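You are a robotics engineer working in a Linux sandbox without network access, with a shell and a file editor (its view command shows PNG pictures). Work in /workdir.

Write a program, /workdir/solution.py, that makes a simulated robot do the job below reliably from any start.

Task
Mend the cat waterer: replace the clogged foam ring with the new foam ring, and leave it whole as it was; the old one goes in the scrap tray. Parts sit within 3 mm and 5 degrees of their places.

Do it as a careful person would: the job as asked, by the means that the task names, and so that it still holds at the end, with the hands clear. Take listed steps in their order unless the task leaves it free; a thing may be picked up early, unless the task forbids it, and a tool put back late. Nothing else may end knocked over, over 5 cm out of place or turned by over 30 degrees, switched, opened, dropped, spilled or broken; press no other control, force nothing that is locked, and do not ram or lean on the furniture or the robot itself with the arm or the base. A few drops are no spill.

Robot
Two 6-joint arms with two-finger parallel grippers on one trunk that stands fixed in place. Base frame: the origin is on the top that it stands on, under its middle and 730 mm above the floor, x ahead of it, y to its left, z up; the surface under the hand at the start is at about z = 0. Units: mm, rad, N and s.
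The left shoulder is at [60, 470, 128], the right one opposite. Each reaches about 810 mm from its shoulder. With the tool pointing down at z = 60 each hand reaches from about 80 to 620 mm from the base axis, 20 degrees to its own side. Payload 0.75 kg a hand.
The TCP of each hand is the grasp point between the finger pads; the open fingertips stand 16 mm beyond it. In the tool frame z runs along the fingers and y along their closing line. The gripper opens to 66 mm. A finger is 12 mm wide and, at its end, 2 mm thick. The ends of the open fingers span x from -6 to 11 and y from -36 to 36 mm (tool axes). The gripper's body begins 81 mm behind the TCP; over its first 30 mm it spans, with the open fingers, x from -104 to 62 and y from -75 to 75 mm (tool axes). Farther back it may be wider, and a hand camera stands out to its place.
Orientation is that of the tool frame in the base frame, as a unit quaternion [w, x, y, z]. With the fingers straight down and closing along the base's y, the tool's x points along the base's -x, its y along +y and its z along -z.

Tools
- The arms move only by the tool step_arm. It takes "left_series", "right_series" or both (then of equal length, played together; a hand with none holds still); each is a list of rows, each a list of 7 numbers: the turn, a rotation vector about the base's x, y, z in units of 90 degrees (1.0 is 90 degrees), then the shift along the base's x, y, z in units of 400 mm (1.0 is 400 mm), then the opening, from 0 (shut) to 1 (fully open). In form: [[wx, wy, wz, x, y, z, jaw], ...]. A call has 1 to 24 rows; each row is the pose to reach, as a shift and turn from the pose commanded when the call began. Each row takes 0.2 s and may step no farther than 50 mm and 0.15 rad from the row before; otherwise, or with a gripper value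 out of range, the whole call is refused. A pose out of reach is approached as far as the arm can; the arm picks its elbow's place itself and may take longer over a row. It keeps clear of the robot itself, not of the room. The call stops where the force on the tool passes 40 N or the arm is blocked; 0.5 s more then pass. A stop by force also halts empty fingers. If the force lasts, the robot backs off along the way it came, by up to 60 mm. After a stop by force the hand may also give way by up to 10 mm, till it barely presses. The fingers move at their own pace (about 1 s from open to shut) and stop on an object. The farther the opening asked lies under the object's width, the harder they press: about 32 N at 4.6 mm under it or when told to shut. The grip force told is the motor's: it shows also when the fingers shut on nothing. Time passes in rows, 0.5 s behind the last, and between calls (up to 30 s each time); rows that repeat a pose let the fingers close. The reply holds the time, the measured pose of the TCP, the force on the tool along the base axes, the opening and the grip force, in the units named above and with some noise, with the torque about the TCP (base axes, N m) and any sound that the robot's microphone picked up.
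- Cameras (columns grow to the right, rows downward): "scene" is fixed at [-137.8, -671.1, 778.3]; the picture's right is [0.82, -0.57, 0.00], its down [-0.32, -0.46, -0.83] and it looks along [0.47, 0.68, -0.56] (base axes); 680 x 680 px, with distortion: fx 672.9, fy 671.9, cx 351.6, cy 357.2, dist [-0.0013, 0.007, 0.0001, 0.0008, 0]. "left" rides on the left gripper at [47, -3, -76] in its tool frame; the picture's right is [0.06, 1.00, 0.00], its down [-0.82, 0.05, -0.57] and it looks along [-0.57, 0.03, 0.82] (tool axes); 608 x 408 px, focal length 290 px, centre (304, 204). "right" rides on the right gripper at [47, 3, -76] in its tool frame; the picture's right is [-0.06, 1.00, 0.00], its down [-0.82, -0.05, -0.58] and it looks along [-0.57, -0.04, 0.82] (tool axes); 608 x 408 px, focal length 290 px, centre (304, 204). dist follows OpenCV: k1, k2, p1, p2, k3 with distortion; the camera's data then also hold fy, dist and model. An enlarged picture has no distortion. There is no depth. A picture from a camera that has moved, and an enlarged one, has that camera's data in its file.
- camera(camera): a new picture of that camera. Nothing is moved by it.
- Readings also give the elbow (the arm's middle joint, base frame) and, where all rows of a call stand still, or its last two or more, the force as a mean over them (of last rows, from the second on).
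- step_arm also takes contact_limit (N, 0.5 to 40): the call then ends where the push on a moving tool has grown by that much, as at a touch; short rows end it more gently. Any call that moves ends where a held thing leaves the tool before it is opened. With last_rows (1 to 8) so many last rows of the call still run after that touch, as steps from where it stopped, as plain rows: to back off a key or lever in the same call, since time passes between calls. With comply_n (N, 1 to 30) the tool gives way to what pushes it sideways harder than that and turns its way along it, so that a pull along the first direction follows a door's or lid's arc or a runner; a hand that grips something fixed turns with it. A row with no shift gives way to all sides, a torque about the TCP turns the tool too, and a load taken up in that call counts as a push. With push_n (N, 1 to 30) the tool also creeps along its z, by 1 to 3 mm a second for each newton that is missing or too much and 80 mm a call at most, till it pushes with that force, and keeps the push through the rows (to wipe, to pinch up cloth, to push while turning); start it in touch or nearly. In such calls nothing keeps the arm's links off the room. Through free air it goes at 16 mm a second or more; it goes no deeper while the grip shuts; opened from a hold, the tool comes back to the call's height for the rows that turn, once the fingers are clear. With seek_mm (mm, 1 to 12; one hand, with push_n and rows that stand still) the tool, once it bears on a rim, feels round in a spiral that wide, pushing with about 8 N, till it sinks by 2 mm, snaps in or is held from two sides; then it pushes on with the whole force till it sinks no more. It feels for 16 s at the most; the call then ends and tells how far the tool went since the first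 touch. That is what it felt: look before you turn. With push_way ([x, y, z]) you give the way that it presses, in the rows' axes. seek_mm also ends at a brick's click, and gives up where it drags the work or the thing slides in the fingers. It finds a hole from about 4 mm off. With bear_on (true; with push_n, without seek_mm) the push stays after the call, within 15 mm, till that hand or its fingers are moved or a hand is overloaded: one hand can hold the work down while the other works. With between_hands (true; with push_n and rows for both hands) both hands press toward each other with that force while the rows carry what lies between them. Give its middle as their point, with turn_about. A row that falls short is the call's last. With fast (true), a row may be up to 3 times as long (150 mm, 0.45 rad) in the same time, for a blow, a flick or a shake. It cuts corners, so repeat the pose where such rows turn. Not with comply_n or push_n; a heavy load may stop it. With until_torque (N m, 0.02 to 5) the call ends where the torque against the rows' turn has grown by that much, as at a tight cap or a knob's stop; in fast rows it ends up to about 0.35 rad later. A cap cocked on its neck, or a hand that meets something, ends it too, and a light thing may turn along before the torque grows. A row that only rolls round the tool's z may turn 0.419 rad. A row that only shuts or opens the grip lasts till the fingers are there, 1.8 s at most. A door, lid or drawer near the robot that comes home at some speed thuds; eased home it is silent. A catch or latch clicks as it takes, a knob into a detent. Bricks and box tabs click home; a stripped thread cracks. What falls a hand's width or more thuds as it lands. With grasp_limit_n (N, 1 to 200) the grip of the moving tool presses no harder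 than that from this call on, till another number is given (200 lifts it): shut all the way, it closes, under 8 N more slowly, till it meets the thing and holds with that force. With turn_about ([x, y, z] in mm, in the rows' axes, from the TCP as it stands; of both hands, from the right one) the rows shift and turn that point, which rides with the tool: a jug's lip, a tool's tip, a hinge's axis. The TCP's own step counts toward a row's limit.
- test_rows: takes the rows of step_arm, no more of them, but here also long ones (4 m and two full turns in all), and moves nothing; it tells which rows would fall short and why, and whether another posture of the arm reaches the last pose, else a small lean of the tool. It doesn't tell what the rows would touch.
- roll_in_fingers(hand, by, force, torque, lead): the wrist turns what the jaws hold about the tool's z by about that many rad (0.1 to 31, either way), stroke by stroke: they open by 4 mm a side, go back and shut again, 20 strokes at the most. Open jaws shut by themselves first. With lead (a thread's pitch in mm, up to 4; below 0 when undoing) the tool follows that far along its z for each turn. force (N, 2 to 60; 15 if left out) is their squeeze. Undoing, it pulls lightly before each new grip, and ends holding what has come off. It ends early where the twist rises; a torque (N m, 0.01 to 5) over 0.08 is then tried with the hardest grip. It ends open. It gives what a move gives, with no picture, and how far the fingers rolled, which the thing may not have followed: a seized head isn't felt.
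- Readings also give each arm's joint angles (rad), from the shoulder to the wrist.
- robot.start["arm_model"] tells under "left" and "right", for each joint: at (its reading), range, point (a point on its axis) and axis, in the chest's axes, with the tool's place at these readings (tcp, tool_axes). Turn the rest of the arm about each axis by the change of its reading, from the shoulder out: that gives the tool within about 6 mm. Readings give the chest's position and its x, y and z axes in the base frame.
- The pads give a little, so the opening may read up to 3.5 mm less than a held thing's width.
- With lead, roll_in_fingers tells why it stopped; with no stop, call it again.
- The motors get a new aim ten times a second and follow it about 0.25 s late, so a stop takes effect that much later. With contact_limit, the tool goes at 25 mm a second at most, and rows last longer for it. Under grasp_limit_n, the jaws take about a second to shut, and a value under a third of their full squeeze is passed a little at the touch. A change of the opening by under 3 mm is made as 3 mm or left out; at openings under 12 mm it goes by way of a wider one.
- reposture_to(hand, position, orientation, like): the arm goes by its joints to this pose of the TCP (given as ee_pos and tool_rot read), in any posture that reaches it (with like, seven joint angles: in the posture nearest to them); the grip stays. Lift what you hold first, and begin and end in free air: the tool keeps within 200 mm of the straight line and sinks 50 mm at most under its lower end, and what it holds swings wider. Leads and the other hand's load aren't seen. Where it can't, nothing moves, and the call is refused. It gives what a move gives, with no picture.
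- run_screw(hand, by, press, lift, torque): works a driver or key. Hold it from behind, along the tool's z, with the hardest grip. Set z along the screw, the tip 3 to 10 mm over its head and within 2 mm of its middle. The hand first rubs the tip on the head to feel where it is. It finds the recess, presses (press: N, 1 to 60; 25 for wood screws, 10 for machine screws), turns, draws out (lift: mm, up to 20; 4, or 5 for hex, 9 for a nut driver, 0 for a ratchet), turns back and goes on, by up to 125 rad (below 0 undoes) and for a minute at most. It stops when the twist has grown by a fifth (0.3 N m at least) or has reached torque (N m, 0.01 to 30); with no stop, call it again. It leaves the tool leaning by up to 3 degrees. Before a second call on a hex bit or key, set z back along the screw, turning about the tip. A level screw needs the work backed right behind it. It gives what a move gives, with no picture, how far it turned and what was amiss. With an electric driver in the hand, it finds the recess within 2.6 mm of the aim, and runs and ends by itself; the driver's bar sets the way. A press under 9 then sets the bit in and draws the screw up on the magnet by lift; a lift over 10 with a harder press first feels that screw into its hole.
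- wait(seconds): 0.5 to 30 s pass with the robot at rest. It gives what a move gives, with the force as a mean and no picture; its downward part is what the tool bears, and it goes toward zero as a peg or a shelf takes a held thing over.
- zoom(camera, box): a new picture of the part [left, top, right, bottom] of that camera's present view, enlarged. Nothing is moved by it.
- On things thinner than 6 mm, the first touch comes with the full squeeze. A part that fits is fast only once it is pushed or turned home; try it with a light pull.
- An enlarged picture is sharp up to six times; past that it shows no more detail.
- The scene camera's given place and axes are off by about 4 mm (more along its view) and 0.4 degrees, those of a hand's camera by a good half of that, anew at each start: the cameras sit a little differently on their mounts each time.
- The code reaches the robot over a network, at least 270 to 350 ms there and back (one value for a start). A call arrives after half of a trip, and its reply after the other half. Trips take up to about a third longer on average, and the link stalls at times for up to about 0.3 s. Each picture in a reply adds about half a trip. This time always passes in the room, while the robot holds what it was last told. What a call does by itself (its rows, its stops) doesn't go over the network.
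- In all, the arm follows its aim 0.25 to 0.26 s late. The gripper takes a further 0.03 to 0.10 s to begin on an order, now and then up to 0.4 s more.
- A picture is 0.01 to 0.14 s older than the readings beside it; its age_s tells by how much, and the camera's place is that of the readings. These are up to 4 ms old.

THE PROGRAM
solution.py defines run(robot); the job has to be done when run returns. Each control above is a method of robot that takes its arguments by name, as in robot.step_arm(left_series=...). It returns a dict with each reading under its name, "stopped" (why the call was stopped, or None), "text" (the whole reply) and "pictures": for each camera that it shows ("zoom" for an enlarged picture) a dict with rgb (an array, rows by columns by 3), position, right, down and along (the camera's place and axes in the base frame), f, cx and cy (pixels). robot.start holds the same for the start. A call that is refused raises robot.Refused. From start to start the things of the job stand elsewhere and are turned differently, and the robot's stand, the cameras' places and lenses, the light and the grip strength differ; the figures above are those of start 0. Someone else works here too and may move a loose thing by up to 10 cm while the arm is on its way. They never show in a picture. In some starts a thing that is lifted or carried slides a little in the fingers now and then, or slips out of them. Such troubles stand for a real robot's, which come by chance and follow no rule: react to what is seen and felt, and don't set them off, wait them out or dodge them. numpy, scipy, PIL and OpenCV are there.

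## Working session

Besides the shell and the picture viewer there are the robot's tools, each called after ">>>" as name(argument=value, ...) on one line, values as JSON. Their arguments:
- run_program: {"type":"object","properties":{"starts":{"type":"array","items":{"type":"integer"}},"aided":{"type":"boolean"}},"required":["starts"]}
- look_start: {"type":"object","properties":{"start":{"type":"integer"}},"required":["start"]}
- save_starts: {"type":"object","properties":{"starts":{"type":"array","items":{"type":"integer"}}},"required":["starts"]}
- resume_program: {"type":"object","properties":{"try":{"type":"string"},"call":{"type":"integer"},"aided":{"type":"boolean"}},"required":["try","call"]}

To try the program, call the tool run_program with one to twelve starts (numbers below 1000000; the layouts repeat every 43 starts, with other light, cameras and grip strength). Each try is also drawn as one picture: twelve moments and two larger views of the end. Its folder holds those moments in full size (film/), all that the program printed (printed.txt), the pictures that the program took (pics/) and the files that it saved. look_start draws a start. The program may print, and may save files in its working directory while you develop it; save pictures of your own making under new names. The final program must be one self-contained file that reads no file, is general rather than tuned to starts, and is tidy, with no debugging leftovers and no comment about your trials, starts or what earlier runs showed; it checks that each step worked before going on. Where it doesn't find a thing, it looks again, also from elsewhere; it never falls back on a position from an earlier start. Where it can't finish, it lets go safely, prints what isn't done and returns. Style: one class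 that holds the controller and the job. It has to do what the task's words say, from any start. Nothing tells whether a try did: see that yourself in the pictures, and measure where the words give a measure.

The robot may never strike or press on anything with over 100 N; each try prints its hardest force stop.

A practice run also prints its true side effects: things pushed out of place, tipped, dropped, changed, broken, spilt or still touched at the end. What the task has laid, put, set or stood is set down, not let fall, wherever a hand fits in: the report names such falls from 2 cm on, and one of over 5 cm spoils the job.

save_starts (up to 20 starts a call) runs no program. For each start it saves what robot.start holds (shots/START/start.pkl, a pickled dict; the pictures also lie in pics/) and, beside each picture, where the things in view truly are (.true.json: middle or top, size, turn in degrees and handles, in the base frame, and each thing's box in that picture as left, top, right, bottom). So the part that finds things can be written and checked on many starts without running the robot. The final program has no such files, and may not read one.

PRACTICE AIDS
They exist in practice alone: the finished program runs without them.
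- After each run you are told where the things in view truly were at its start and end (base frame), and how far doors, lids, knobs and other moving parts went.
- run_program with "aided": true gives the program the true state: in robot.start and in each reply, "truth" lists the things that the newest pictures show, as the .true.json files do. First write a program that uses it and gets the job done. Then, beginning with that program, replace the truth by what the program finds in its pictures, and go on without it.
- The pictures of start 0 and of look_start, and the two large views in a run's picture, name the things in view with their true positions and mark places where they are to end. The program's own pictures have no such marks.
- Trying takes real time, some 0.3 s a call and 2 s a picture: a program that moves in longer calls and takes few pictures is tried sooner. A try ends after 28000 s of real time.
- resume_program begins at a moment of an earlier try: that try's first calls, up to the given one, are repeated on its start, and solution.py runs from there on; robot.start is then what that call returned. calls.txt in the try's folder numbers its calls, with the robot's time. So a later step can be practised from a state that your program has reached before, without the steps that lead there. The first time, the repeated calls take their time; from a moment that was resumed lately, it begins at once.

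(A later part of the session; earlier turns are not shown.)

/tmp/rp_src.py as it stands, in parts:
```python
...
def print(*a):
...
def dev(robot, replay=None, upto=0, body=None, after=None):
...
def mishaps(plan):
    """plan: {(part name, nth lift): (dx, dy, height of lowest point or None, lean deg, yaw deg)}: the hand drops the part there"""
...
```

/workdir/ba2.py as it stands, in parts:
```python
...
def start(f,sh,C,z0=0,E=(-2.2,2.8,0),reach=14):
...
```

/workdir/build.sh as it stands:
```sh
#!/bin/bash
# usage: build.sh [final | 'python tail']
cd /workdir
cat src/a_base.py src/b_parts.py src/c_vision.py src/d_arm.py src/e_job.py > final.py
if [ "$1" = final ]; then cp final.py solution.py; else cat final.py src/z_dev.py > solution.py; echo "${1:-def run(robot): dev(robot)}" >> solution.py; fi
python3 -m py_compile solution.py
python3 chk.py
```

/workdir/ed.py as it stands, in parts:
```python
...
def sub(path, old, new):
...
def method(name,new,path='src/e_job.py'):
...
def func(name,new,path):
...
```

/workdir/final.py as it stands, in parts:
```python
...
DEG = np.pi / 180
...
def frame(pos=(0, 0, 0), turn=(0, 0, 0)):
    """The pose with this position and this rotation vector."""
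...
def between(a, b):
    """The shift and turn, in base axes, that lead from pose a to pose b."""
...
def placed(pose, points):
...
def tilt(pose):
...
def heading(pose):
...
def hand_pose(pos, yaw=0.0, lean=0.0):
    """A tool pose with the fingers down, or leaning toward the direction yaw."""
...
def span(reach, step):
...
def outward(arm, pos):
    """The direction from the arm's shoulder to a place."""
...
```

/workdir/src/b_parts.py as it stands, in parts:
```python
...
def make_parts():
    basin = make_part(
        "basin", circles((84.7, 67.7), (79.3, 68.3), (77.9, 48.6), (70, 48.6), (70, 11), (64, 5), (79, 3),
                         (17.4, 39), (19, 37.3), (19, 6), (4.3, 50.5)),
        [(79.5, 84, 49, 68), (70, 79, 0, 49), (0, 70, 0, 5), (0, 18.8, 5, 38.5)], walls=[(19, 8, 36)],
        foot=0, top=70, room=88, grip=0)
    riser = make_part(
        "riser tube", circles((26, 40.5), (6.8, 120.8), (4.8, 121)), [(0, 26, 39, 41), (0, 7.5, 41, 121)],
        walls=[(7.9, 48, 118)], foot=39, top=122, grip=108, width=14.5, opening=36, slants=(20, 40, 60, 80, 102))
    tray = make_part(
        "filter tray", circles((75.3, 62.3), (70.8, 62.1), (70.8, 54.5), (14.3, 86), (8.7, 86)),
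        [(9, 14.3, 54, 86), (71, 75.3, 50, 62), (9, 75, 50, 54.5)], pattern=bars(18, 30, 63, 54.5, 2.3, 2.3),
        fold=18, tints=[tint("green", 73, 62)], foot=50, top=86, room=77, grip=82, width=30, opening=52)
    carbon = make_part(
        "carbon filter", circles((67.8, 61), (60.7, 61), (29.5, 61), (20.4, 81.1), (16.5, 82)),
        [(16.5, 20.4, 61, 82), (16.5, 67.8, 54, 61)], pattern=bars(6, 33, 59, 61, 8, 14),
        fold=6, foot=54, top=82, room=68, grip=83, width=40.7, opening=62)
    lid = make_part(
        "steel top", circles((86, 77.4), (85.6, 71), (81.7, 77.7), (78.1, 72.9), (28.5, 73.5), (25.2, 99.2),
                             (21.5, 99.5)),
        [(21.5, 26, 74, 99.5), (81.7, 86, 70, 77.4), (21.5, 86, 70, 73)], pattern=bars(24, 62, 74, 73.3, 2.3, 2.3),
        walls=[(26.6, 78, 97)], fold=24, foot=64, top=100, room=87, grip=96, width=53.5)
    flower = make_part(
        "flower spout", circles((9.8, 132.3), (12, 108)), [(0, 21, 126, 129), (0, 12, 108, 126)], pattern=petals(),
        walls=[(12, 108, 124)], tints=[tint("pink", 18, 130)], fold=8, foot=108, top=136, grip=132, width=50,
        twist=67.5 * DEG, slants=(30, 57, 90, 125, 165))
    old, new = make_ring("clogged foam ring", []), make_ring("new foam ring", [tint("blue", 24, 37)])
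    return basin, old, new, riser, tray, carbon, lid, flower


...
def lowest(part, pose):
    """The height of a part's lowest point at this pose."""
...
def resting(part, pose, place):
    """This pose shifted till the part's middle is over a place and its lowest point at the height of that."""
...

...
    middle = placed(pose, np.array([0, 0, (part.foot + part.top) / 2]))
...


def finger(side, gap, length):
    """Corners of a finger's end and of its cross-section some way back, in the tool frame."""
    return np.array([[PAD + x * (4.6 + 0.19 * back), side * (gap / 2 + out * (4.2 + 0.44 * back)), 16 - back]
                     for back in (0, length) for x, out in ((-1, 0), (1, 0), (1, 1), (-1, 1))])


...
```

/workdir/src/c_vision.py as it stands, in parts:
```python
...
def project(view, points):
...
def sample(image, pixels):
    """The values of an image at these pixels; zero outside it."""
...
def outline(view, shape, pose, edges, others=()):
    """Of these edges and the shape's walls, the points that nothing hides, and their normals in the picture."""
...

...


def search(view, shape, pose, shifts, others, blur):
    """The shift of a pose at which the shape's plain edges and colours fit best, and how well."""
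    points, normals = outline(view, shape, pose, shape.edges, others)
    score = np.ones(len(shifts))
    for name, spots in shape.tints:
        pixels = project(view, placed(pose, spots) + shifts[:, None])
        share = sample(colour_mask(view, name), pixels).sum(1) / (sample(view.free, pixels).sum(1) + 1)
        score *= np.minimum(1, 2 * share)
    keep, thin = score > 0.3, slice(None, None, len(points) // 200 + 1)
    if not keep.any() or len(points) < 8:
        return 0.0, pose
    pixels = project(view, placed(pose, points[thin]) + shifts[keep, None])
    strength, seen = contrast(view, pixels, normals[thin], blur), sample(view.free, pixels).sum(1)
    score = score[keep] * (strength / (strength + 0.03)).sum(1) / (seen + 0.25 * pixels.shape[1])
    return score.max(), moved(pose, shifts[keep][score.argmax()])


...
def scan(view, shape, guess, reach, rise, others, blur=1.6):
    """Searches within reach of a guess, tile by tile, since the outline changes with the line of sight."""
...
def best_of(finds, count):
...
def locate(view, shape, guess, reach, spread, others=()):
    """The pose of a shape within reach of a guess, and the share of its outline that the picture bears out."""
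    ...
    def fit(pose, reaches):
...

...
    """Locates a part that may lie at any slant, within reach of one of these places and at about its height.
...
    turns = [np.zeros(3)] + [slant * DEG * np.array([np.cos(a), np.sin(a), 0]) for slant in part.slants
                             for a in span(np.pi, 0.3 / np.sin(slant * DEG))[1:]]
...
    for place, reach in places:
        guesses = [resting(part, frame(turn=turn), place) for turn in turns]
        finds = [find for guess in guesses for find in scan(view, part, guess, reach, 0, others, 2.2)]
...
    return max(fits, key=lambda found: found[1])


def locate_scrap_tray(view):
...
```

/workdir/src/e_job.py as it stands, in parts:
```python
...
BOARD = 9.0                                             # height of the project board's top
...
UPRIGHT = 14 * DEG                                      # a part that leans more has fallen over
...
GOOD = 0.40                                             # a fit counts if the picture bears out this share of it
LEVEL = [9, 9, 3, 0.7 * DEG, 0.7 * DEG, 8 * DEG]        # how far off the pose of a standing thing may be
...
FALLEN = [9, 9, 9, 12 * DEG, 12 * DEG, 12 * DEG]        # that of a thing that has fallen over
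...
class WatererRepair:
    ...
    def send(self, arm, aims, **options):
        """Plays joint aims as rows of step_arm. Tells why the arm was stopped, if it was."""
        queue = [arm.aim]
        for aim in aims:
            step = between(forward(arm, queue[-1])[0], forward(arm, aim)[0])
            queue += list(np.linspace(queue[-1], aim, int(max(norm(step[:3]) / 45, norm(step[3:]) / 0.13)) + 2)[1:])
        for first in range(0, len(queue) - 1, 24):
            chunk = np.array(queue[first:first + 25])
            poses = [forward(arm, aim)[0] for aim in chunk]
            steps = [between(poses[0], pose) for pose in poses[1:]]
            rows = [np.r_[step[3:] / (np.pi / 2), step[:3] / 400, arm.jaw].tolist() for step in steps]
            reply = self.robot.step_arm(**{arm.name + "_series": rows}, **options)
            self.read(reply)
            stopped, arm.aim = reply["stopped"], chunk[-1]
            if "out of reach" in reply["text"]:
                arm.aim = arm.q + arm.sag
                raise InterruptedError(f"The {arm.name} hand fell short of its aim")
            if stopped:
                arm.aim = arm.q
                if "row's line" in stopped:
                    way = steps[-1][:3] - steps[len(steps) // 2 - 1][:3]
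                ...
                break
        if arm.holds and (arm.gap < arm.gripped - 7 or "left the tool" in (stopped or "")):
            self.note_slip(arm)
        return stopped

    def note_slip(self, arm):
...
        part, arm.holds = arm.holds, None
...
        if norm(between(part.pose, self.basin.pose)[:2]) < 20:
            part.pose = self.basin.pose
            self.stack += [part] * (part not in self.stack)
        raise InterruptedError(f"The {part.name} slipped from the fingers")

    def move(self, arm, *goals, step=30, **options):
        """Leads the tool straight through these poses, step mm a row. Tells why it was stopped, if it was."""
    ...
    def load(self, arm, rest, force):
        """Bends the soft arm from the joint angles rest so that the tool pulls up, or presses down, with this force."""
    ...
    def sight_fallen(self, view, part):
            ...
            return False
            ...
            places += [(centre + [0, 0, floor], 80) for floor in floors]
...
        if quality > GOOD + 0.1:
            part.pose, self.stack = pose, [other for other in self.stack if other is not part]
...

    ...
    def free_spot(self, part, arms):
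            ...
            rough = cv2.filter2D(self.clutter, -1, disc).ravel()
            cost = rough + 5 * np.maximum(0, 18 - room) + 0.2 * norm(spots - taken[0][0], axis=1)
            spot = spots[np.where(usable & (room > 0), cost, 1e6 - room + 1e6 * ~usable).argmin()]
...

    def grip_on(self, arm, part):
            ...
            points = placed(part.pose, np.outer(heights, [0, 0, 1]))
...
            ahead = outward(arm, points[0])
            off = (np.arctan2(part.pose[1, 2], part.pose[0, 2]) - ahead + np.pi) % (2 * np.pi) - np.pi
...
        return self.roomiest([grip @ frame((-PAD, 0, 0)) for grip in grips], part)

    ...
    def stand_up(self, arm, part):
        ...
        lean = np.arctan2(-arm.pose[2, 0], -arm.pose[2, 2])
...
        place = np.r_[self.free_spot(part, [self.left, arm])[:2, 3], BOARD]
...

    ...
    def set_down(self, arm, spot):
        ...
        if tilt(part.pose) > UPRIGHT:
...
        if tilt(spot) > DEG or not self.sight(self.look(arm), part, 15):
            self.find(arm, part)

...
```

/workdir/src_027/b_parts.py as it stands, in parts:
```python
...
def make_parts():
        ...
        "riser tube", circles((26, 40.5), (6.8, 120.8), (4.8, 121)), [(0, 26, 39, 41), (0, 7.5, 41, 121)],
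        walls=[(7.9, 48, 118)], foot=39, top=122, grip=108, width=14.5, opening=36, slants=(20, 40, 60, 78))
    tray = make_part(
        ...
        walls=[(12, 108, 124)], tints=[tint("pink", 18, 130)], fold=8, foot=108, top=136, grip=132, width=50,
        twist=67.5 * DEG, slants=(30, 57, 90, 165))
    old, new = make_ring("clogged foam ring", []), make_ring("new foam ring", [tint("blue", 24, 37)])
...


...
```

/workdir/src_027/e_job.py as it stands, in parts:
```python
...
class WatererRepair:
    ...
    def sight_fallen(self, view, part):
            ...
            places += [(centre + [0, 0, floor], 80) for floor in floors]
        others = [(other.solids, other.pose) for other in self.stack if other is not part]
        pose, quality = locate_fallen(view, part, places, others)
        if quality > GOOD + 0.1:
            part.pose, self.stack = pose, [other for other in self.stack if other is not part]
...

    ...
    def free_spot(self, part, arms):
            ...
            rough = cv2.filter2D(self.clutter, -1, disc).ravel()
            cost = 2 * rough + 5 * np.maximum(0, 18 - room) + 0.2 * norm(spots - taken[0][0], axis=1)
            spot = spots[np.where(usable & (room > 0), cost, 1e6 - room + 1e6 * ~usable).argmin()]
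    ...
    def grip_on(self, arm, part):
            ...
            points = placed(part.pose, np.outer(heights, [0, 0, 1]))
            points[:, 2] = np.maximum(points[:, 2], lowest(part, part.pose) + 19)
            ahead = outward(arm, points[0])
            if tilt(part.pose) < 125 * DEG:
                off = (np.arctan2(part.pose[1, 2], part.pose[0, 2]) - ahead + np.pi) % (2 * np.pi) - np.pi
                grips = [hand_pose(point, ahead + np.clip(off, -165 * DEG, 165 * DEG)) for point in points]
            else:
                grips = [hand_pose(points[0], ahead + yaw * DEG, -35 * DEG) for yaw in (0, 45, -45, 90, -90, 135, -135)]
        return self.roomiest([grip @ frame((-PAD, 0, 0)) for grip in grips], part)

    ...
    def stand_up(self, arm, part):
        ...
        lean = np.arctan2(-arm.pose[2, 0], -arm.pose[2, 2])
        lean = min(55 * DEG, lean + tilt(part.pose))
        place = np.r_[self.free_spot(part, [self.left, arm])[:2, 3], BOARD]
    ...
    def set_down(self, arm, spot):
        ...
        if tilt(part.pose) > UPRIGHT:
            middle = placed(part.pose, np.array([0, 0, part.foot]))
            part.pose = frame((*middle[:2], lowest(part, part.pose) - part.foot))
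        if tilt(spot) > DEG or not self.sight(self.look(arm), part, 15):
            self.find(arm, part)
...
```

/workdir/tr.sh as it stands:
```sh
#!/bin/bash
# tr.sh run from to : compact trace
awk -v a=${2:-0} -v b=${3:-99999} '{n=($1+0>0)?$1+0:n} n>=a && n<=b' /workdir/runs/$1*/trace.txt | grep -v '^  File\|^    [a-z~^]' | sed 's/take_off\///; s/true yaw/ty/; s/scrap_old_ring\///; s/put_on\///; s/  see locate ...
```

```bash
cd /workdir && python3 - <<'E'
from ed import *
sub(E,"cost = 2 * rough + 5","cost = rough + 5")
method('note_slip','''
    def note_slip(self, arm):
        """Takes it that what the hand held stands below it, in the waterer or on the bench."""
        part, arm.holds = arm.holds, None
        part.pose = stood(part, arm.pose @ arm.held, BOARD)
        if norm(between(part.pose, self.basin.pose)[:2]) < 20:
            part.pose = self.basin.pose
            self.stack += [part] * (part not in self.stack)
        raise InterruptedError(f"The {part.name} slipped from the fingers")
''')
sub(B,'''def finger(side''','''def stood(part, pose, floor):
    """The pose of a part that stands upright on a floor, below its middle at this pose."""
    middle = placed(pose, np.array([0, 0, (part.foot + part.top) / 2]))
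    return frame((*middle[:2], floor - part.foot), (0, 0, heading(pose)))


def finger(side''')
sub(B,"slants=(20, 40, 60, 78)","slants=(20, 40, 60, 80, 102)")
sub(B,"slants=(30, 57, 90, 165)","slants=(30, 57, 90, 125, 165)")
sub(E,'''            middle = placed(part.pose, np.array([0, 0, part.foot]))
            part.pose = frame((*middle[:2], lowest(part, part.pose) - part.foot))
''','''            part.pose = stood(part, part.pose, lowest(part, part.pose))
''')
sub(E,'''            points[:, 2] = np.maximum(points[:, 2], lowest(part, part.pose) + 19)
            ahead = outward(arm, points[0])
            if tilt(part.pose) < 125 * DEG:
                off = (np.arctan2(part.pose[1, 2], part.pose[0, 2]) - ahead + np.pi) % (2 * np.pi) - np.pi
                grips = [hand_pose(point, ahead + np.clip(off, -165 * DEG, 165 * DEG)) for point in points]
            else:
                grips = [hand_pose(points[0], ahead + yaw * DEG, -35 * DEG) for yaw in (0, 45, -45, 90, -90, 135, -135)]
''','''            points[:, 2] = np.maximum(points[:, 2], lowest(part, part.pose) + 20)
            ahead = outward(arm, points[0])
            off = (np.arctan2(part.pose[1, 2], part.pose[0, 2]) - ahead + np.pi) % (2 * np.pi) - np.pi
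            yaw = ahead + np.clip(off, -160 * DEG, 160 * DEG)
            leans = np.clip(MOST_LEAN - tilt(part.pose), -35 * DEG, 0), 0
            grips = [hand_pose(point, yaw, lean) for lean in leans for point in points]
''')
sub(E,"lean = min(55 * DEG, lean + tilt(part.pose))","lean = min(MOST_LEAN, lean + tilt(part.pose))")
sub(E,"GOOD = 0.40  ","MOST_LEAN = 55 * DEG                                    # a hand that leans more comes too near the bench\nGOOD = 0.40  ")
sub(C,'''def search(view''','''def without(view, parts):
    """The same view, in which the edges of these parts don't count."""
    free = view.free.copy()
    for part in parts:
        others = [(other.solids, other.pose) for other in parts if other is not part]
        points, _ = outline(view, part, part.pose, np.vstack([part.edges, part.pattern]), others)
        for pixel in project(view, placed(part.pose, points)).clip(-99, 9999).round().astype(int).tolist():
            cv2.circle(free, pixel, 3, 0, -1)
    return SimpleNamespace(**{**vars(view), "free": free, "maps": {}})


def search(view''')
func('locate_fallen','''
def locate_fallen(view, part, places, known):
    """Locates a part that may lie at any slant, within reach of one of these places and at about its height.
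    What the known parts hide of it, and what the picture doesn't show, counts against a fit."""
    view, others = without(view, known), [(other.solids, other.pose) for other in known]
    turns = [np.zeros(3)] + [slant * DEG * np.array([np.cos(a), np.sin(a), 0]) for slant in part.slants
                             for a in span(np.pi, 0.3 / np.sin(slant * DEG))[1:]]
    fits, edges = [(part.pose, 0.0)], np.vstack([part.edges, part.pattern])
    for place, reach in places:
        guesses = [resting(part, frame(turn=turn), place) for turn in turns]
        finds = [find for guess in guesses for find in scan(view, part, guess, reach, 0, others, 2.2)]
        for guess in best_of(finds, 6):
            pose, quality = locate(view, part, guess, 4, FALLEN, others)
            shown = sample(view.free, project(view, placed(pose, outline(view, part, pose, edges, others)[0]))).sum()
            fits.append((pose, quality * np.sqrt(shown / len(outline(view, part, pose, edges)[0]))))
    return max(fits, key=lambda found: found[1])
''',C)
sub(E,'''        others = [(other.solids, other.pose) for other in self.stack if other is not part]
        pose, quality = locate_fallen(view, part, places, others)
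''','''        pose, quality = locate_fallen(view, part, places, [other for other in self.parts if other is not part])
''')
E
./build.sh && cat lib.py | head -5; python3 - <<'E'
import pickle
for r in ('027_start0','027_start7'):
    S=pickle.load(open(f'/tmp/{r}.pkl','rb'))
    print(r,[(e[0],e[2].name[:5],round(e[4],2)) for e in S if isinstance(e[5][0],list)])
E
```

```text
for _f in ('a_base','b_parts','c_vision','d_arm','e_job'): exec(open(f'/workdir/src/{_f}.py').read())
import json,pickle,glob,time
from mont import mont
np.set_printoptions(precision=2,suppress=True,linewidth=200)
def draw(v,sh,T,k=2,others=(),im=None,col=(0,0,255)):
027_start0 [(179, 'riser', np.float64(0.79))]
027_start7 [(52, 'flowe', np.float64(0.46)), (54, 'flowe', np.float64(0.55))]
```

```bash
cd /workdir && cat > plans.txt <<'E'
PLANS=[
 {('flower spout',2):(0,0,35,62,20), ('riser tube',2):(0,0,35,62,25), ('new foam ring',1):(0,0,40,65,25)},
 {('flower spout',1):(3,3,145,0,0), ('riser tube',1):(4,2,85,0,0), ('clogged foam ring',1):(8,5,70,0,0), ('filter tray',1):(3,3,0,0,0)}]
def run(robot): dev(robot, body=mishaps(PLANS[int(round(robot.start['left_ee_pos'][0]*10))%2]))
E
./build.sh "$(cat plans.txt)"; python3 - <<'E'
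import pickle,glob
for p in sorted(glob.glob('/workdir/shots/*/start.pkl'),key=lambda s:int(s.split('/')[-2])):
    d=pickle.load(open(p,'rb')); print(p.split('/')[-2],int(round(d['left_ee_pos'][0]*10))%2,end=' | ')
E
```

```text
0 0 | 1 0 | 2 1 | 3 1 | 4 0 | 5 1 | 6 0 | 7 0 | 8 1 | 9 0 | 10 0 | 11 1 | 12 1 | 13 0 | 14 0 | 15 0 | 16 1 | 17 1 | 18 0 | 19 0 | 20 0 | 21 0 | 22 1 | 23 1 | 24 1 | 25 0 | 26 1 | 27 0 | 28 1 | 29 0 | 30 1 | 31 1 | 32 1 | 33 0 | 34 1 | 35 0 | 36 0 | 37 1 | 38 0 | 39 0 | 40 0 | 41 0 | 42 0 | 43 1 | 44 1 | 
```

>>> run_program(starts=[11,12,13,14], aided=true)

```text
start 11: the program ran to its end; ended at 463 s after 215 calls; force stops 0; side effects: none; picture: runs/028_start11/film.png
truly, at the start (base frame, mm): new foam ring middle [256.0, -46.0, 25.0], turned 41.0 degrees; filter tray middle [360.0, 200.0, 77.0], turned -90.0 degrees; carbon filter middle [360.0, 200.0, 77.0], turned -90.0 degrees; steel top middle [360.0, 200.0, 91.0], turned -90.0 degrees; flower spout middle [360.0, 200.0, 131.0], turned -90.0 degrees; scrap top [310.0, 470.0, 13.0], turned -90.0 degrees; red shorts middle [304.0, -379.0, 34.0], its own corners (two of the hem, then the upper outer ends) [[258.0, -369.0, 1.0], [267.0, -498.0, 1.0], [371.0, -497.0, 5.0], [397.0, -349.0, 2.0]], the middle of its top edge [324.0, -455.0, 1.0], 18% lying open; waterer basin middle [360.0, 200.0, 44.0], turned -90.0 degrees; scrap tray middle [310.0, 470.0, 22.0], turned -90.0 degrees; grey project board middle [360.0, 200.0, 5.0], turned -90.0 degrees
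truly, at the end (base frame, mm): new foam ring middle [256.0, -46.0, 25.0], turned 41.0 degrees; filter tray middle [229.0, 324.0, 27.0], turned -87.0 degrees; carbon filter middle [110.0, 199.0, 19.0], turned -92.0 degrees; steel top middle [460.0, 368.0, 27.0], turned -92.0 degrees; cordless pump middle [362.0, 200.0, 38.0], turned -91.0 degrees; riser tube middle [418.0, 229.0, 72.0], turned -87.0 degrees; flower spout middle [350.0, 34.0, 23.0], turned -90.0 degrees; clogged foam ring middle [362.0, 200.0, 31.0], turned -91.0 degrees; scrap tray middle [310.0, 470.0, 22.0], turned -90.0 degrees; waterer basin middle [362.0, 200.0, 44.0], turned -91.0 degrees; red shorts middle [304.0, -379.0, 34.0], its own corners (two of the hem, then the upper outer ends) [[258.0, -369.0, 1.0], [267.0, -498.0, 1.0], [371.0, -497.0, 5.0], [397.0, -349.0, 2.0]], the middle of its top edge [324.0, -455.0, 1.0], 18% lying open; grey project board middle [360.0, 200.0, 5.0], turned -90.0 degrees; address label middle [240.0, 710.0, 77.0], turned -90.0 degrees; toy fish middle [97.0, 665.0, 13.0], turned -5.0 degrees; label feeder middle [266.0, 710.0, 40.0], turned -90.0 degrees; pate can middle [-5.0, 665.0, 17.0], turned -90.0 degrees
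DROP flower spout (3, 3, 145, 0, 0)
The flower spout slipped from the fingers.
DROP filter tray (3, 3, 0, 0, 0)
The filter tray slipped from the fingers.
DROP riser tube (4, 2, 85, 0, 0)
The riser tube slipped from the fingers.
The riser tube has fallen over.
The riser tube is no longer where it was.
The riser tube has fallen over.
The riser tube is no longer where it was.
The riser tube has fallen over.
The riser tube is no longer where it was.
The riser tube has fallen over.
The riser tube is no longer where it was.
The riser tube has fallen over.
The riser tube is no longer where it was.
Stopped, since a step failed again and again. Not done: take off the riser tube; put the clogged foam ring in the scrap tray; put on the new foam ring; put on the riser tube; put on the filter tray; put on the carbon filter; put on the steel top; put on the flower spout; take the hands clear.
calls 215 time 463.3

start 12: the program ran to its end; ended at 194 s after 84 calls; force stops 0; side effects: none; picture: runs/028_start12/film.png
truly, at the start (base frame, mm): new foam ring middle [218.0, -67.0, 25.0], turned -110.0 degrees; filter tray middle [360.0, 150.0, 77.0], turned -90.0 degrees; carbon filter middle [360.0, 150.0, 77.0], turned -90.0 degrees; steel top middle [360.0, 150.0, 91.0], turned -90.0 degrees; riser tube middle [360.0, 150.0, 90.0], turned -90.0 degrees; flower spout middle [360.0, 150.0, 131.0], turned -90.0 degrees; scrap top [310.0, 420.0, 13.0], turned -90.0 degrees; scrap tray middle [310.0, 420.0, 22.0], turned -90.0 degrees; red shorts middle [304.0, -429.0, 34.0], its own corners (two of the hem, then the upper outer ends) [[258.0, -419.0, 1.0], [267.0, -548.0, 1.0], [371.0, -547.0, 5.0], [397.0, -399.0, 2.0]], the middle of its top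 edge [324.0, -505.0, 1.0], 18% lying open; waterer basin middle [360.0, 150.0, 44.0], turned -90.0 degrees; grey project board middle [360.0, 150.0, 5.0], turned -90.0 degrees; address label middle [240.0, 660.0, 77.0], turned -90.0 degrees; label feeder middle [266.0, 660.0, 40.0], turned -90.0 degrees; cat waterer leaflet middle [657.0, 150.0, 133.0], turned -90.0 degrees
truly, at the end (base frame, mm): new foam ring middle [218.0, -67.0, 25.0], turned -110.0 degrees; filter tray middle [360.0, 150.0, 77.0], turned -90.0 degrees; carbon filter middle [360.0, 150.0, 77.0], turned -90.0 degrees; steel top middle [360.0, 150.0, 91.0], turned -90.0 degrees; riser tube middle [360.0, 150.0, 90.0], turned -90.0 degrees; flower spout middle [533.0, 186.0, 23.0], turned -102.0 degrees; scrap top [310.0, 420.0, 13.0], turned -90.0 degrees; scrap tray middle [310.0, 420.0, 22.0], turned -90.0 degrees; red shorts middle [304.0, -429.0, 34.0], its own corners (two of the hem, then the upper outer ends) [[258.0, -419.0, 1.0], [267.0, -548.0, 1.0], [371.0, -547.0, 5.0], [397.0, -399.0, 2.0]], the middle of its top edge [324.0, -505.0, 1.0], 18% lying open; waterer basin middle [360.0, 150.0, 44.0], turned -90.0 degrees; grey project board middle [360.0, 150.0, 5.0], turned -90.0 degrees; address label middle [240.0, 660.0, 77.0], turned -90.0 degrees; label feeder middle [266.0, 660.0, 40.0], turned -90.0 degrees; cat waterer leaflet middle [657.0, 150.0, 133.0], turned -90.0 degrees; toy fish middle [97.0, 615.0, 13.0], turned -5.0 degrees
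DROP flower spout (3, 3, 145, 0, 0)
The flower spout slipped from the fingers.
Stopped, since the flower spout was not found. Not done: take off the flower spout; take off the steel top; take off the carbon filter; take off the filter tray; take off the riser tube; put the clogged foam ring in the scrap tray; put on the new foam ring; put on the riser tube; put on the filter tray; put on the carbon filter; put on the steel top; put on the flower spout; take the hands clear.
calls 84 time 194.3

start 13: the program ran to its end; ended at 580 s after 317 calls; force stops 0; side effects: none; picture: runs/028_start13/film.png
truly, at the start (base frame, mm): new foam ring middle [267.0, -130.0, 25.0], turned 88.0 degrees; filter tray middle [360.0, 150.0, 77.0], turned -90.0 degrees; carbon filter middle [360.0, 150.0, 77.0], turned -90.0 degrees; steel top middle [360.0, 150.0, 91.0], turned -90.0 degrees; riser tube middle [360.0, 150.0, 90.0], turned -90.0 degrees; flower spout middle [360.0, 150.0, 131.0], turned -90.0 degrees; scrap top [310.0, 420.0, 13.0], turned -90.0 degrees; red shorts middle [304.0, -429.0, 34.0], its own corners (two of the hem, then the upper outer ends) [[258.0, -419.0, 1.0], [267.0, -548.0, 1.0], [371.0, -547.0, 5.0], [397.0, -399.0, 2.0]], the middle of its top edge [324.0, -505.0, 1.0], 18% lying open; scrap tray middle [310.0, 420.0, 22.0], turned -90.0 degrees; waterer basin middle [360.0, 150.0, 44.0], turned -90.0 degrees; grey project board middle [360.0, 150.0, 5.0], turned -90.0 degrees; address label middle [240.0, 660.0, 77.0], turned -90.0 degrees
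truly, at the end (base frame, mm): new foam ring middle [366.0, 149.0, 55.0], turned -127.0 degrees; filter tray middle [93.0, 220.0, 18.0], turned -91.0 degrees; carbon filter middle [247.0, 276.0, 23.0], turned -90.0 degrees; steel top middle [450.0, 315.0, 27.0], turned -91.0 degrees; cordless pump middle [361.0, 148.0, 38.0], turned -91.0 degrees; riser tube middle [114.0, 74.0, 42.0], turned -90.0 degrees; flower spout middle [288.0, 4.0, 23.0], turned -90.0 degrees; clogged foam ring middle [311.0, 416.0, 29.0], turned -91.0 degrees; scrap top [310.0, 420.0, 13.0], turned -90.0 degrees; red shorts middle [304.0, -429.0, 34.0], its own corners (two of the hem, then the upper outer ends) [[258.0, -419.0, 1.0], [267.0, -548.0, 1.0], [371.0, -547.0, 5.0], [397.0, -399.0, 2.0]], the middle of its top edge [324.0, -505.0, 1.0], 18% lying open; scrap tray middle [310.0, 420.0, 22.0], turned -90.0 degrees; waterer basin middle [361.0, 148.0, 44.0], turned -90.0 degrees; grey project board middle [360.0, 150.0, 5.0], turned -90.0 degrees; address label middle [240.0, 660.0, 77.0], turned -90.0 degrees
DROP new foam ring (0, 0, 40, 65, 25)
The new foam ring slipped from the fingers.
The new foam ring has fallen over.
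The new foam ring slipped from the fingers.
The new foam ring slipped from the fingers.
The new foam ring slipped from the fingers.
The new foam ring slipped from the fingers.
The new foam ring is no longer where it was.
Stopped, since a step failed again and again. Not done: put on the new foam ring; put on the riser tube; put on the filter tray; put on the carbon filter; put on the steel top; put on the flower spout; take the hands clear.
calls 317 time 580.1

start 14: the program ran to its end; ended at 686 s after 299 calls; force stops 6, the hardest at 50 N; side effects: none; picture: runs/028_start14/film.png
truly, at the start (base frame, mm): new foam ring middle [230.0, -17.0, 25.0], turned 158.0 degrees; filter tray middle [360.0, 150.0, 77.0], turned -90.0 degrees; carbon filter middle [360.0, 150.0, 77.0], turned -90.0 degrees; steel top middle [360.0, 150.0, 91.0], turned -90.0 degrees; riser tube middle [360.0, 150.0, 90.0], turned -90.0 degrees; flower spout middle [360.0, 150.0, 131.0], turned -90.0 degrees; scrap top [310.0, 420.0, 13.0], turned -90.0 degrees; red shorts middle [304.0, -429.0, 34.0], its own corners (two of the hem, then the upper outer ends) [[258.0, -419.0, 1.0], [267.0, -548.0, 1.0], [371.0, -547.0, 5.0], [397.0, -399.0, 2.0]], the middle of its top edge [324.0, -505.0, 1.0], 18% lying open; scrap tray middle [310.0, 420.0, 22.0], turned -90.0 degrees; address label middle [240.0, 660.0, 77.0], turned -90.0 degrees; waterer basin middle [360.0, 150.0, 44.0], turned -90.0 degrees; label feeder middle [266.0, 660.0, 40.0], turned -90.0 degrees; grey project board middle [360.0, 150.0, 5.0], turned -90.0 degrees
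truly, at the end (base frame, mm): new foam ring middle [360.0, 149.0, 31.0], turned 128.0 degrees; filter tray middle [226.0, 279.0, 27.0], turned -90.0 degrees; carbon filter middle [101.0, 171.0, 14.0], turned -90.0 degrees; steel top middle [455.0, 314.0, 27.0], turned -91.0 degrees; cordless pump middle [361.0, 149.0, 38.0], turned -91.0 degrees; riser tube middle [359.0, 637.0, 18.0], turned -75.0 degrees; flower spout middle [446.0, 469.0, 23.0], turned -90.0 degrees; clogged foam ring middle [308.0, 417.0, 29.0], turned -92.0 degrees; scrap top [310.0, 420.0, 13.0], turned -90.0 degrees; red shorts middle [304.0, -429.0, 34.0], its own corners (two of the hem, then the upper outer ends) [[258.0, -419.0, 1.0], [267.0, -548.0, 1.0], [371.0, -547.0, 5.0], [397.0, -399.0, 2.0]], the middle of its top edge [324.0, -505.0, 1.0], 18% lying open; scrap tray middle [310.0, 420.0, 22.0], turned -90.0 degrees; address label middle [240.0, 660.0, 77.0], turned -90.0 degrees; waterer basin middle [361.0, 149.0, 44.0], turned -91.0 degrees; label feeder middle [266.0, 660.0, 40.0], turned -90.0 degrees; grey project board middle [360.0, 150.0, 5.0], turned -90.0 degrees
truly, parts that move: small brown carton right wall turns from 90 (shut) to 0 (open) degrees: 2 at the start, 2 to 2 on the way, 2 at the end; small brown carton back wall turns from 90 (shut) to 0 (open) degrees: 178 at the start, 178 to 178 on the way, 178 at the end; small brown carton right bottom flap turns from 90 (shut) to 0 (open) degrees: -0 at the start, -0 to -0 on the way, -0 at the end; small brown carton right top flap turns from 90 (shut) to 0 (open) degrees: -0 at the start, -0 to -0 on the way, -0 at the end; small brown carton back top flap turns from 90 (shut) to 0 (open) degrees: 0 at the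 start, 0 to 0 on the way, 0 at the end
DROP new foam ring (0, 0, 40, 65, 25)
The new foam ring slipped from the fingers.
The new foam ring has fallen over.
DROP riser tube (0, 0, 35, 62, 25)
The riser tube slipped from the fingers.
The riser tube has fallen over.
The left hand met something on its way.
The riser tube has fallen over.
The riser tube is no longer where it was.
The riser tube has fallen over.
The fingers met something on their way round the riser tube.
The riser tube has fallen over.
The left hand met something on its way.
The riser tube has fallen over.
The riser tube is no longer where it was.
Stopped, since a step failed again and again. Not done: put on the riser tube; put on the filter tray; put on the carbon filter; put on the steel top; put on the flower spout; take the hands clear.
calls 299 time 686.2
```

```bash
cd /workdir && ./tr.sh 028_start12 43 90 | grep see | cut -c1-150; echo; ./tr.sh 028_start11 160 200 | grep "see\|!!" | cut -c1-150
```

```text
47 see waterer [343.3 150. 10.5] [-0.1 -0. 4.2] q 0.16 err [-16.7 0.1 1.5] ty -90.0 tilt 0
47 see waterer [349.8 144.4 11.4] [-0.1 0.1 5.4] q 0.18 err [-10.1 -5.6 2.4] ty -90.0 tilt 0
49 see waterer [346. 139.1 10.7] [0.1 -0. -2.1] q 0.80 err [-14. -11. 1.7] ty -90.0 tilt 0
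49 see flower spout [346.4 141.5 10.2] [0. 0. 11.8] q 0.18 err [-186.6 -44.5 109.2] ty -102.0 tilt 0
49 see flower spout [344.4 141.9 10.2] [-0.4 0.3 15.9] q 0.19 err [-187.9 -43.1 109.2] ty -102.0 tilt 0
49 see waterer [345.9 139.1 10.7] [0.1 -0. -2.1] q 0.80 err [-14.1 -11. 1.7] ty -90.0 tilt 0
49 see flower spout [346.6 141.2 10.2] [0. 0. 11.2] q 0.17 err [-186.4 -44.8 109.2] ty -102.0 tilt 0
49 see flower spout [344.5 141.9 10.4] [-0.4 0.2 15.9] q 0.20 err [-188. -43.2 109.4] ty -102.0 tilt 0
49 see_fallen flower spout [264.4 164.4 172.7] [8.9 46.4 21.1] q 0.02 err [-169.9 -40.5 80.5] ty -102.0 tilt 0
51 see waterer [345.9 139.1 10.7] [-0. 0. 0.] q 0.00 err [-14.1 -10.9 1.7] ty -90.0 tilt 0
51 see waterer [439.9 192.8 11. ] [-0. 0. -5.5] q 0.12 err [79.9 42.8 2. ] ty -90.0 tilt 0
51 see_fallen flower spout [322.7 175.3 28.4] [-3.4 47.5 -14.2] q 0.30 err [-109.2 -3.5 73.4] ty -102.0 tilt 0
53 see waterer [346.9 137.4 10.6] [0.2 -0.2 -2.3] q 0.69 err [-13.2 -12.7 1.6] ty -90.0 tilt 0
53 see flower spout [342.6 137.6 10.6] [0. 0. -6.7] q 0.18 err [-190.3 -48.5 109.6] ty -102.0 tilt 0
53 see flower spout [350.5 145.5 11.1] [-1.5 2.7 -0.5] q 0.33 err [-176.8 -37.2 109.9] ty -102.0 tilt 0
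53 see waterer [346.9 137.4 10.6] [0.2 -0.2 -2.3] q 0.69 err [-13.2 -12.7 1.6] ty -90.0 tilt 0
53 see flower spout [342.6 137.6 10.6] [0. 0. -6.7] q 0.18 err [-190.3 -48.5 109.6] ty -102.0 tilt 0
53 see flower spout [349.8 145.7 11.2] [-1.4 2.9 -0.2] q 0.32 err [-177. -37.2 110. ] ty -102.0 tilt 0
53 see_fallen flower spout [335.3 80.3 210.2] [-15.9 2. -2.8] q 0.22 err [-193.4 -71.9 70.1] ty -102.0 tilt 0
55 see waterer [344.9 139.2 9.6] [0.2 -0.1 -2.2] q 0.66 err [-15.2 -10.9 0.6] ty -90.0 tilt 0
55 see flower spout [344.5 134.2 9.7] [-0. -0.1 -13.1] q 0.21 err [-188.6 -51.7 108.7] ty -102.0 tilt 0
55 see flower spout [347. 139.5 8.6] [1.9 0.5 -17.3] q 0.15 err [-185.1 -50.6 107.5] ty -102.0 tilt 0
55 see waterer [478.5 46.5 9.5] [-0. 0. -2.5] q 0.12 err [118.5 -103.5 0.5] ty -90.0 tilt 0
55 see_fallen flower spout [338. 110.7 15.6] [-18.4 38.1 -7.7] q 0.29 err [-114. -36. 74.9] ty -102.0 tilt 0
58 see waterer [334.5 74. 9. ] [-0. -0. 3.3] q 0.16 err [-25.5 -76. 0. ] ty -90.0 tilt 0
60 see waterer [338.1 151.8 7.1] [-0.3 -0.4 -2.2] q 0.20 err [-22.1 2. -1.9] ty -90.0 tilt 0
62 see waterer [350.6 146.3 6.8] [0.3 -1.8 3.6] q 0.29 err [-10.5 -3.9 -2.2] ty -90.0 tilt 0
64 see waterer [350.2 136.1 9.1] [-0.7 -0.7 -2. ] q 0.60 
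66 see waterer [346.1 140.1 9.5] [0.1 -0.1 -2. ] q 0.82 err [-14. -10. 0.5] ty -90.0 tilt 0
66 see flower spout [345. 141.3 9.7] [-0. 0. 8.4] q 0.16 err [-188. -44.7 108.7] ty -102.0 tilt 0
66 see flower spout [342.1 142.3 1.6] [-0.2 0.1 6.7] q 0.15 err [-190.7 -43.3 100.6] ty -102.0 tilt 0
66 see waterer [346.1 140.1 9.5] [0.1 -0. -2. ] q 0.82 err [-14. -10. 0.5] ty -90.0 tilt 0
66 see flower spout [345. 141.3 9.7] [-0. 0. 8.4] q 0.16 err [-188. -44.7 108.7] ty -102.0 tilt 0
66 see flower spout [342. 142.4 1.7] [-0.1 0.2 6.7] q 0.15 err [-190.7 -43.3 100.7] ty -102.0 tilt 0
68 see waterer [346. 138.9 10.5] [0.1 -0. -2.1] q 0.81 err [-14. -11.1 1.5] ty -90.0 tilt 0
68 see flower spout [345.2 142.5 10.8] [0. -0. -16.2] q 0.19 err [-187.8 -43.5 109.8] ty -102.0 tilt 0
68 see flower spout [348.7 142.6 5.1] [0.4 0. 13. ] q 0.23 err [-184.2 -44.3 104.1] ty -102.0 tilt 0
68 see waterer [346. 138.9 10.6] [0.1 -0. -2.1] q 0.81 err [-14. -11.1 1.6] ty -90.0 tilt 0
68 see flower spout [345.2 142.6 10.8] [-0. -0. -15.9] q 0.19 err [-187.8 -43.4 109.8] ty -102.0 tilt 0
68 see flower spout [348.5 141. 3.8] [-0.2 0.3 11.9] q 0.24 err [-183.8 -44.6 102.8] ty -102.0 tilt 0
68 see_fallen flower spout [359. 129.7 213. ] [5.8 -9.7 -4.3] q 0.14 err [-194.6 -68.7 70.4] ty -102.0 tilt 0
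70 see waterer [337.6 139.3 9.7] [0.1 -0. 6.8] q 0.29 err [-22.4 -10.7 0.7] ty -90.0 tilt 0
70 see waterer [322.4 143.2 10.4] [0. 0. 7.8] q 0.12 err [-37.6 -6.8 1.4] ty -90.0 tilt 0
70 see_fallen flower spout [320.8 164.9 33.8] [-6.6 47.9 -24. ] q 0.27 err [-110.2 -7.1 76.2] ty -102.0 tilt 0
72 see waterer [347. 137.8 10.4] [0.2 -0.2 -2.2] q 0.70 err [-13.2 -12.4 1.4] ty -90.0 tilt 0
72 see flower spout [343.3 137.2 10.9] [0. -0. -9.9] q 0.19 err [-189.8 -48.8 109.9] ty -102.0 tilt 0
72 see flower spout [345.5 137.7 -1.2] [1.8 -0.9 4.8] q 0.26 err [-189.4 -52.2 97.8] ty -102.0 tilt 0
72 see waterer [347. 137.8 10.4] [0.2 -0.3 -2.2] q 0.70 err [-13.2 -12.4 1.4] ty -90.0 tilt 0
72 see flower spout [343.3 137.2 10.8] [0. -0. -9.9] q 0.19 err [-189.7 -48.8 109.8] ty -102.0 tilt 0
72 see flower spout [346. 136.8 -1. ] [1.4 -1.2 4.8] q 0.26 err [-189.5 -52.3 97.9] ty -102.0 tilt 0
72 see_fallen flower spout [250.2 103.9 174.2] [-2.9 47. 6.9] q 0.12 err [-182.7 -76. 81.8] ty -102.0 tilt 0
74 see waterer [345.1 139.2 9.7] [0.1 -0.2 -2.2] q 0.66 err [-15.1 -10.9 0.7] ty -90.0 tilt 0
74 see flower spout [342. 142. 9.] [0.1 -0. 7.4] q 0.25 err [-191. -44.2 108. ] ty -102.0 tilt 0
74 see flower spout [344.9 144. 6. ] [0.9 -0.3 7.7] q 0.25 err [-188.7 -44. 105. ] ty -102.0 tilt 0
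74 see waterer [330.8 151.4 9.7] [0. -0. -1.9] q 0.16 err [-29.3 1.4 0.7] ty -90.0 tilt 0
74 see_fallen flower spout [351.1 94.5 18.2] [-23.5 36.6 -28.7] q 0.37 err [-103.9 -41.4 74.5] ty -102.0 tilt 0

164 see waterer [359.6 201.8 7.9] [-0.1 0.1 0. ] q 0.53 err [-2.4 1.8 -1.1] ty -91.0 tilt 0
164 see riser tube [364.5 204.8 8.2] [0. 0.2 0. ] q 0.24 err [-53.2 -24.3 16.7] ty -87.0 tilt 38
164 see riser tube [364.3 204.9 7.7] [0.1 0.5 0. ] q 0.23 err [-53. -24.3 16.2] ty -87.0 tilt 38
164 see waterer [359.6 201.8 8. ] [-0.1 0.1 0. ] q 0.52 err [-2.4 1.8 -1. ] ty -91.0 tilt 0
164 see riser tube [364.5 204.8 8.3] [0.1 0.2 0. ] q 0.24 err [-53.3 -24.3 16.8] ty -87.0 tilt 38
164 see riser tube [364.3 204.7 7.6] [-0.1 0.5 -0. ] q 0.24 err [-53. -24.2 16.1] ty -87.0 tilt 38
166 see waterer [360.5 201.2 7.8] [0. -0. 0.] q 0.49 err [-1.5 1.2 -1.2] ty -91.0 tilt 0
166 see riser tube [356.8 200.8 8.7] [-0.1 0. -0.1] q 0.25 err [-61.2 -28. 17.2] ty -87.0 tilt 38
166 see riser tube [361.9 204.7 12.5] [0.2 2.5 0. ] q 0.28 err [-52.6 -24.7 21. ] ty -87.0 tilt 38
166 see waterer [360.5 201.2 7.8] [0. -0. 0.] q 0.49 err [-1.5 1.2 -1.2] ty -91.0 tilt 0
166 see riser tube [356.8 200.8 8.7] [-0.1 0. -0.1] q 0.26 err [-61.2 -28. 17.2] ty -87.0 tilt 38
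166 see riser tube [361. 213. 12.4] [4.9 3.3 0.1] q 0.28 err [-52.4 -22.9 20.5] ty -87.0 tilt 38
166 see_fallen riser tube [367.5 348. 38.5] [52.2 22.6 7.1] q 0.40 err [-18.8 45.5 -24.3] ty -87.0 tilt 38
168 see waterer [359.8 200.9 7.7] [0.2 -0. -0. ] q 0.52 err [-2.3 0.8 -1.3] ty -91.0 tilt 0
168 see riser tube [354.4 196. 7.9] [-0. 0. -0.] q 0.30 err [-63.6 -33. 16.4] ty -87.0 tilt 38
168 see riser tube [354.8 204.8 12.1] [-0. -0.3 -0. ] q 0.36 err [-63.6 -24.2 20.6] ty -87.0 tilt 38
168 see waterer [359.8 200.9 7.6] [0.2 -0. -0. ] q 0.52 err [-2.3 0.8 -1.4] ty -91.0 tilt 0
168 see riser tube [354.7 195.7 7.8] [-0. 0. -0.] q 0.30 err [-63.2 -33.3 16.3] ty -87.0 tilt 38
168 see riser tube [354.8 204.9 12.2] [-0. -0.4 -0.1] q 0.36 err [-63.7 -24.1 20.7] ty -87.0 tilt 38
168 see_fallen riser tube [340.6 144.2 100.9] [-56.6 1.6 -30.9] q 0.51 err [-75.1 -5.3 16.3] ty -87.0 tilt 38
!! The riser tube has fallen over.
171 see riser tube [367.1 148.6 67. ] [-54.8 -13.6 -33.1] q 0.36 err [-70. -3.4 8.8] ty -87.0 tilt 38
171 see riser tube [351.1 146.4 88.9] [-57. -0.7 -21.9] q 0.22 err [-67.9 -2.5 9. ] ty -87.0 tilt 38
!! The riser tube is no longer where it was.
177 see riser tube [360.8 146.4 81.5] [-57.1 -2.6 -17.4] q 0.35 err [-60.8 -2.4 15.2] ty -87.0 tilt 38
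177 see riser tube [358.5 146.4 97. ] [-56.9 -0.9 -28.4] q 0.30 err [-60.7 -2.6 16.2] ty -87.0 tilt 38
177 see riser tube [332.6 230.9 105.7] [-55.8 2.6 -32.2] q 0.37 err [-81.8 80.3 15.7] ty -87.0 tilt 38
177 see riser tube [400.3 105.8 110.7] [-54.6 -8.3 -32.2] q 0.49 err [-29.3 -46.5 17.2] ty -87.0 tilt 38
!! The riser tube has fallen over.
180 see riser tube [409.6 112. 107. ] [-55.1 -6.1 -35.1] q 0.15 err [-16.9 -39.6 14.6] ty -87.0 tilt 38
180 see riser tube [395.2 121. 99.9] [-54.4 -8.3 -32.1] q 0.16 err [-34.5 -31.5 5.6] ty -87.0 tilt 38
!! The riser tube is no longer where it was.
187 see riser tube [380.6 120.1 113.1] [-54.2 -5.8 -35.4] q 0.17 err [-45.6 -32.8 16.1] ty -87.0 tilt 38
187 see riser tube [381.1 119.7 112.1] [-54.3 -6.2 -34.5] q 0.16 err [-45.7 -33. 16. ] ty -87.0 tilt 38
187 see riser tube [455.5 117.5 118.8] [-54.7 -9.1 -31.2] q 0.32 err [24.7 -34.6 26.7] ty -87.0 tilt 38
187 see riser tube [369. 6.2 124.3] [-51.1 -0.7 -34.6] q 0.50 err [-49.9 -151.1 15.8] ty -87.0 tilt 38
!! The riser tube has fallen over.
189 see riser tube [380.1 7.9 121. ] [-50.3 -0.3 -35.3] q 0.26 err [-38.3 -150.4 10.6] ty -87.0 tilt 38
189 see riser tube [380.1 7.6 120.4] [-50.4 -0.3 -35. ] q 0.26 err [-38.3 -150.5 10.3] ty -87.0 tilt 38
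!! The riser tube is no longer where it was.
195 see riser tube [352.6 11.2 125.6] [-49.2 2.2 -39.6] q 0.10 err [-62.3 -148.6 12.6] ty -87.0 tilt 38
195 see riser tube [358.8 9. 116.6] [-50.6 -0.3 -35.1] q 0.09 err [-59.6 -148.9 6.8] ty -87.0 tilt 38
195 see riser tube [488.1 -100.8 104.3] [-54.7 14.8 -59.7] q 0.67 err [91. -253. 20.7] ty -87.0 tilt 38
!! The riser tube has fallen over.
197 see riser tube [494.4 -106.8 97.6] [-53.9 18.9 -64.4] q 0.25 err [103. -260.1 18.9] ty -87.0 tilt 38
197 see riser tube [497.5 -108.1 93. ] [-54.2 17.9 -63. ] q 0.25 err [104.6 -261. 14.1] ty -87.0 tilt 38
!! The riser tube is no longer where it was.
```

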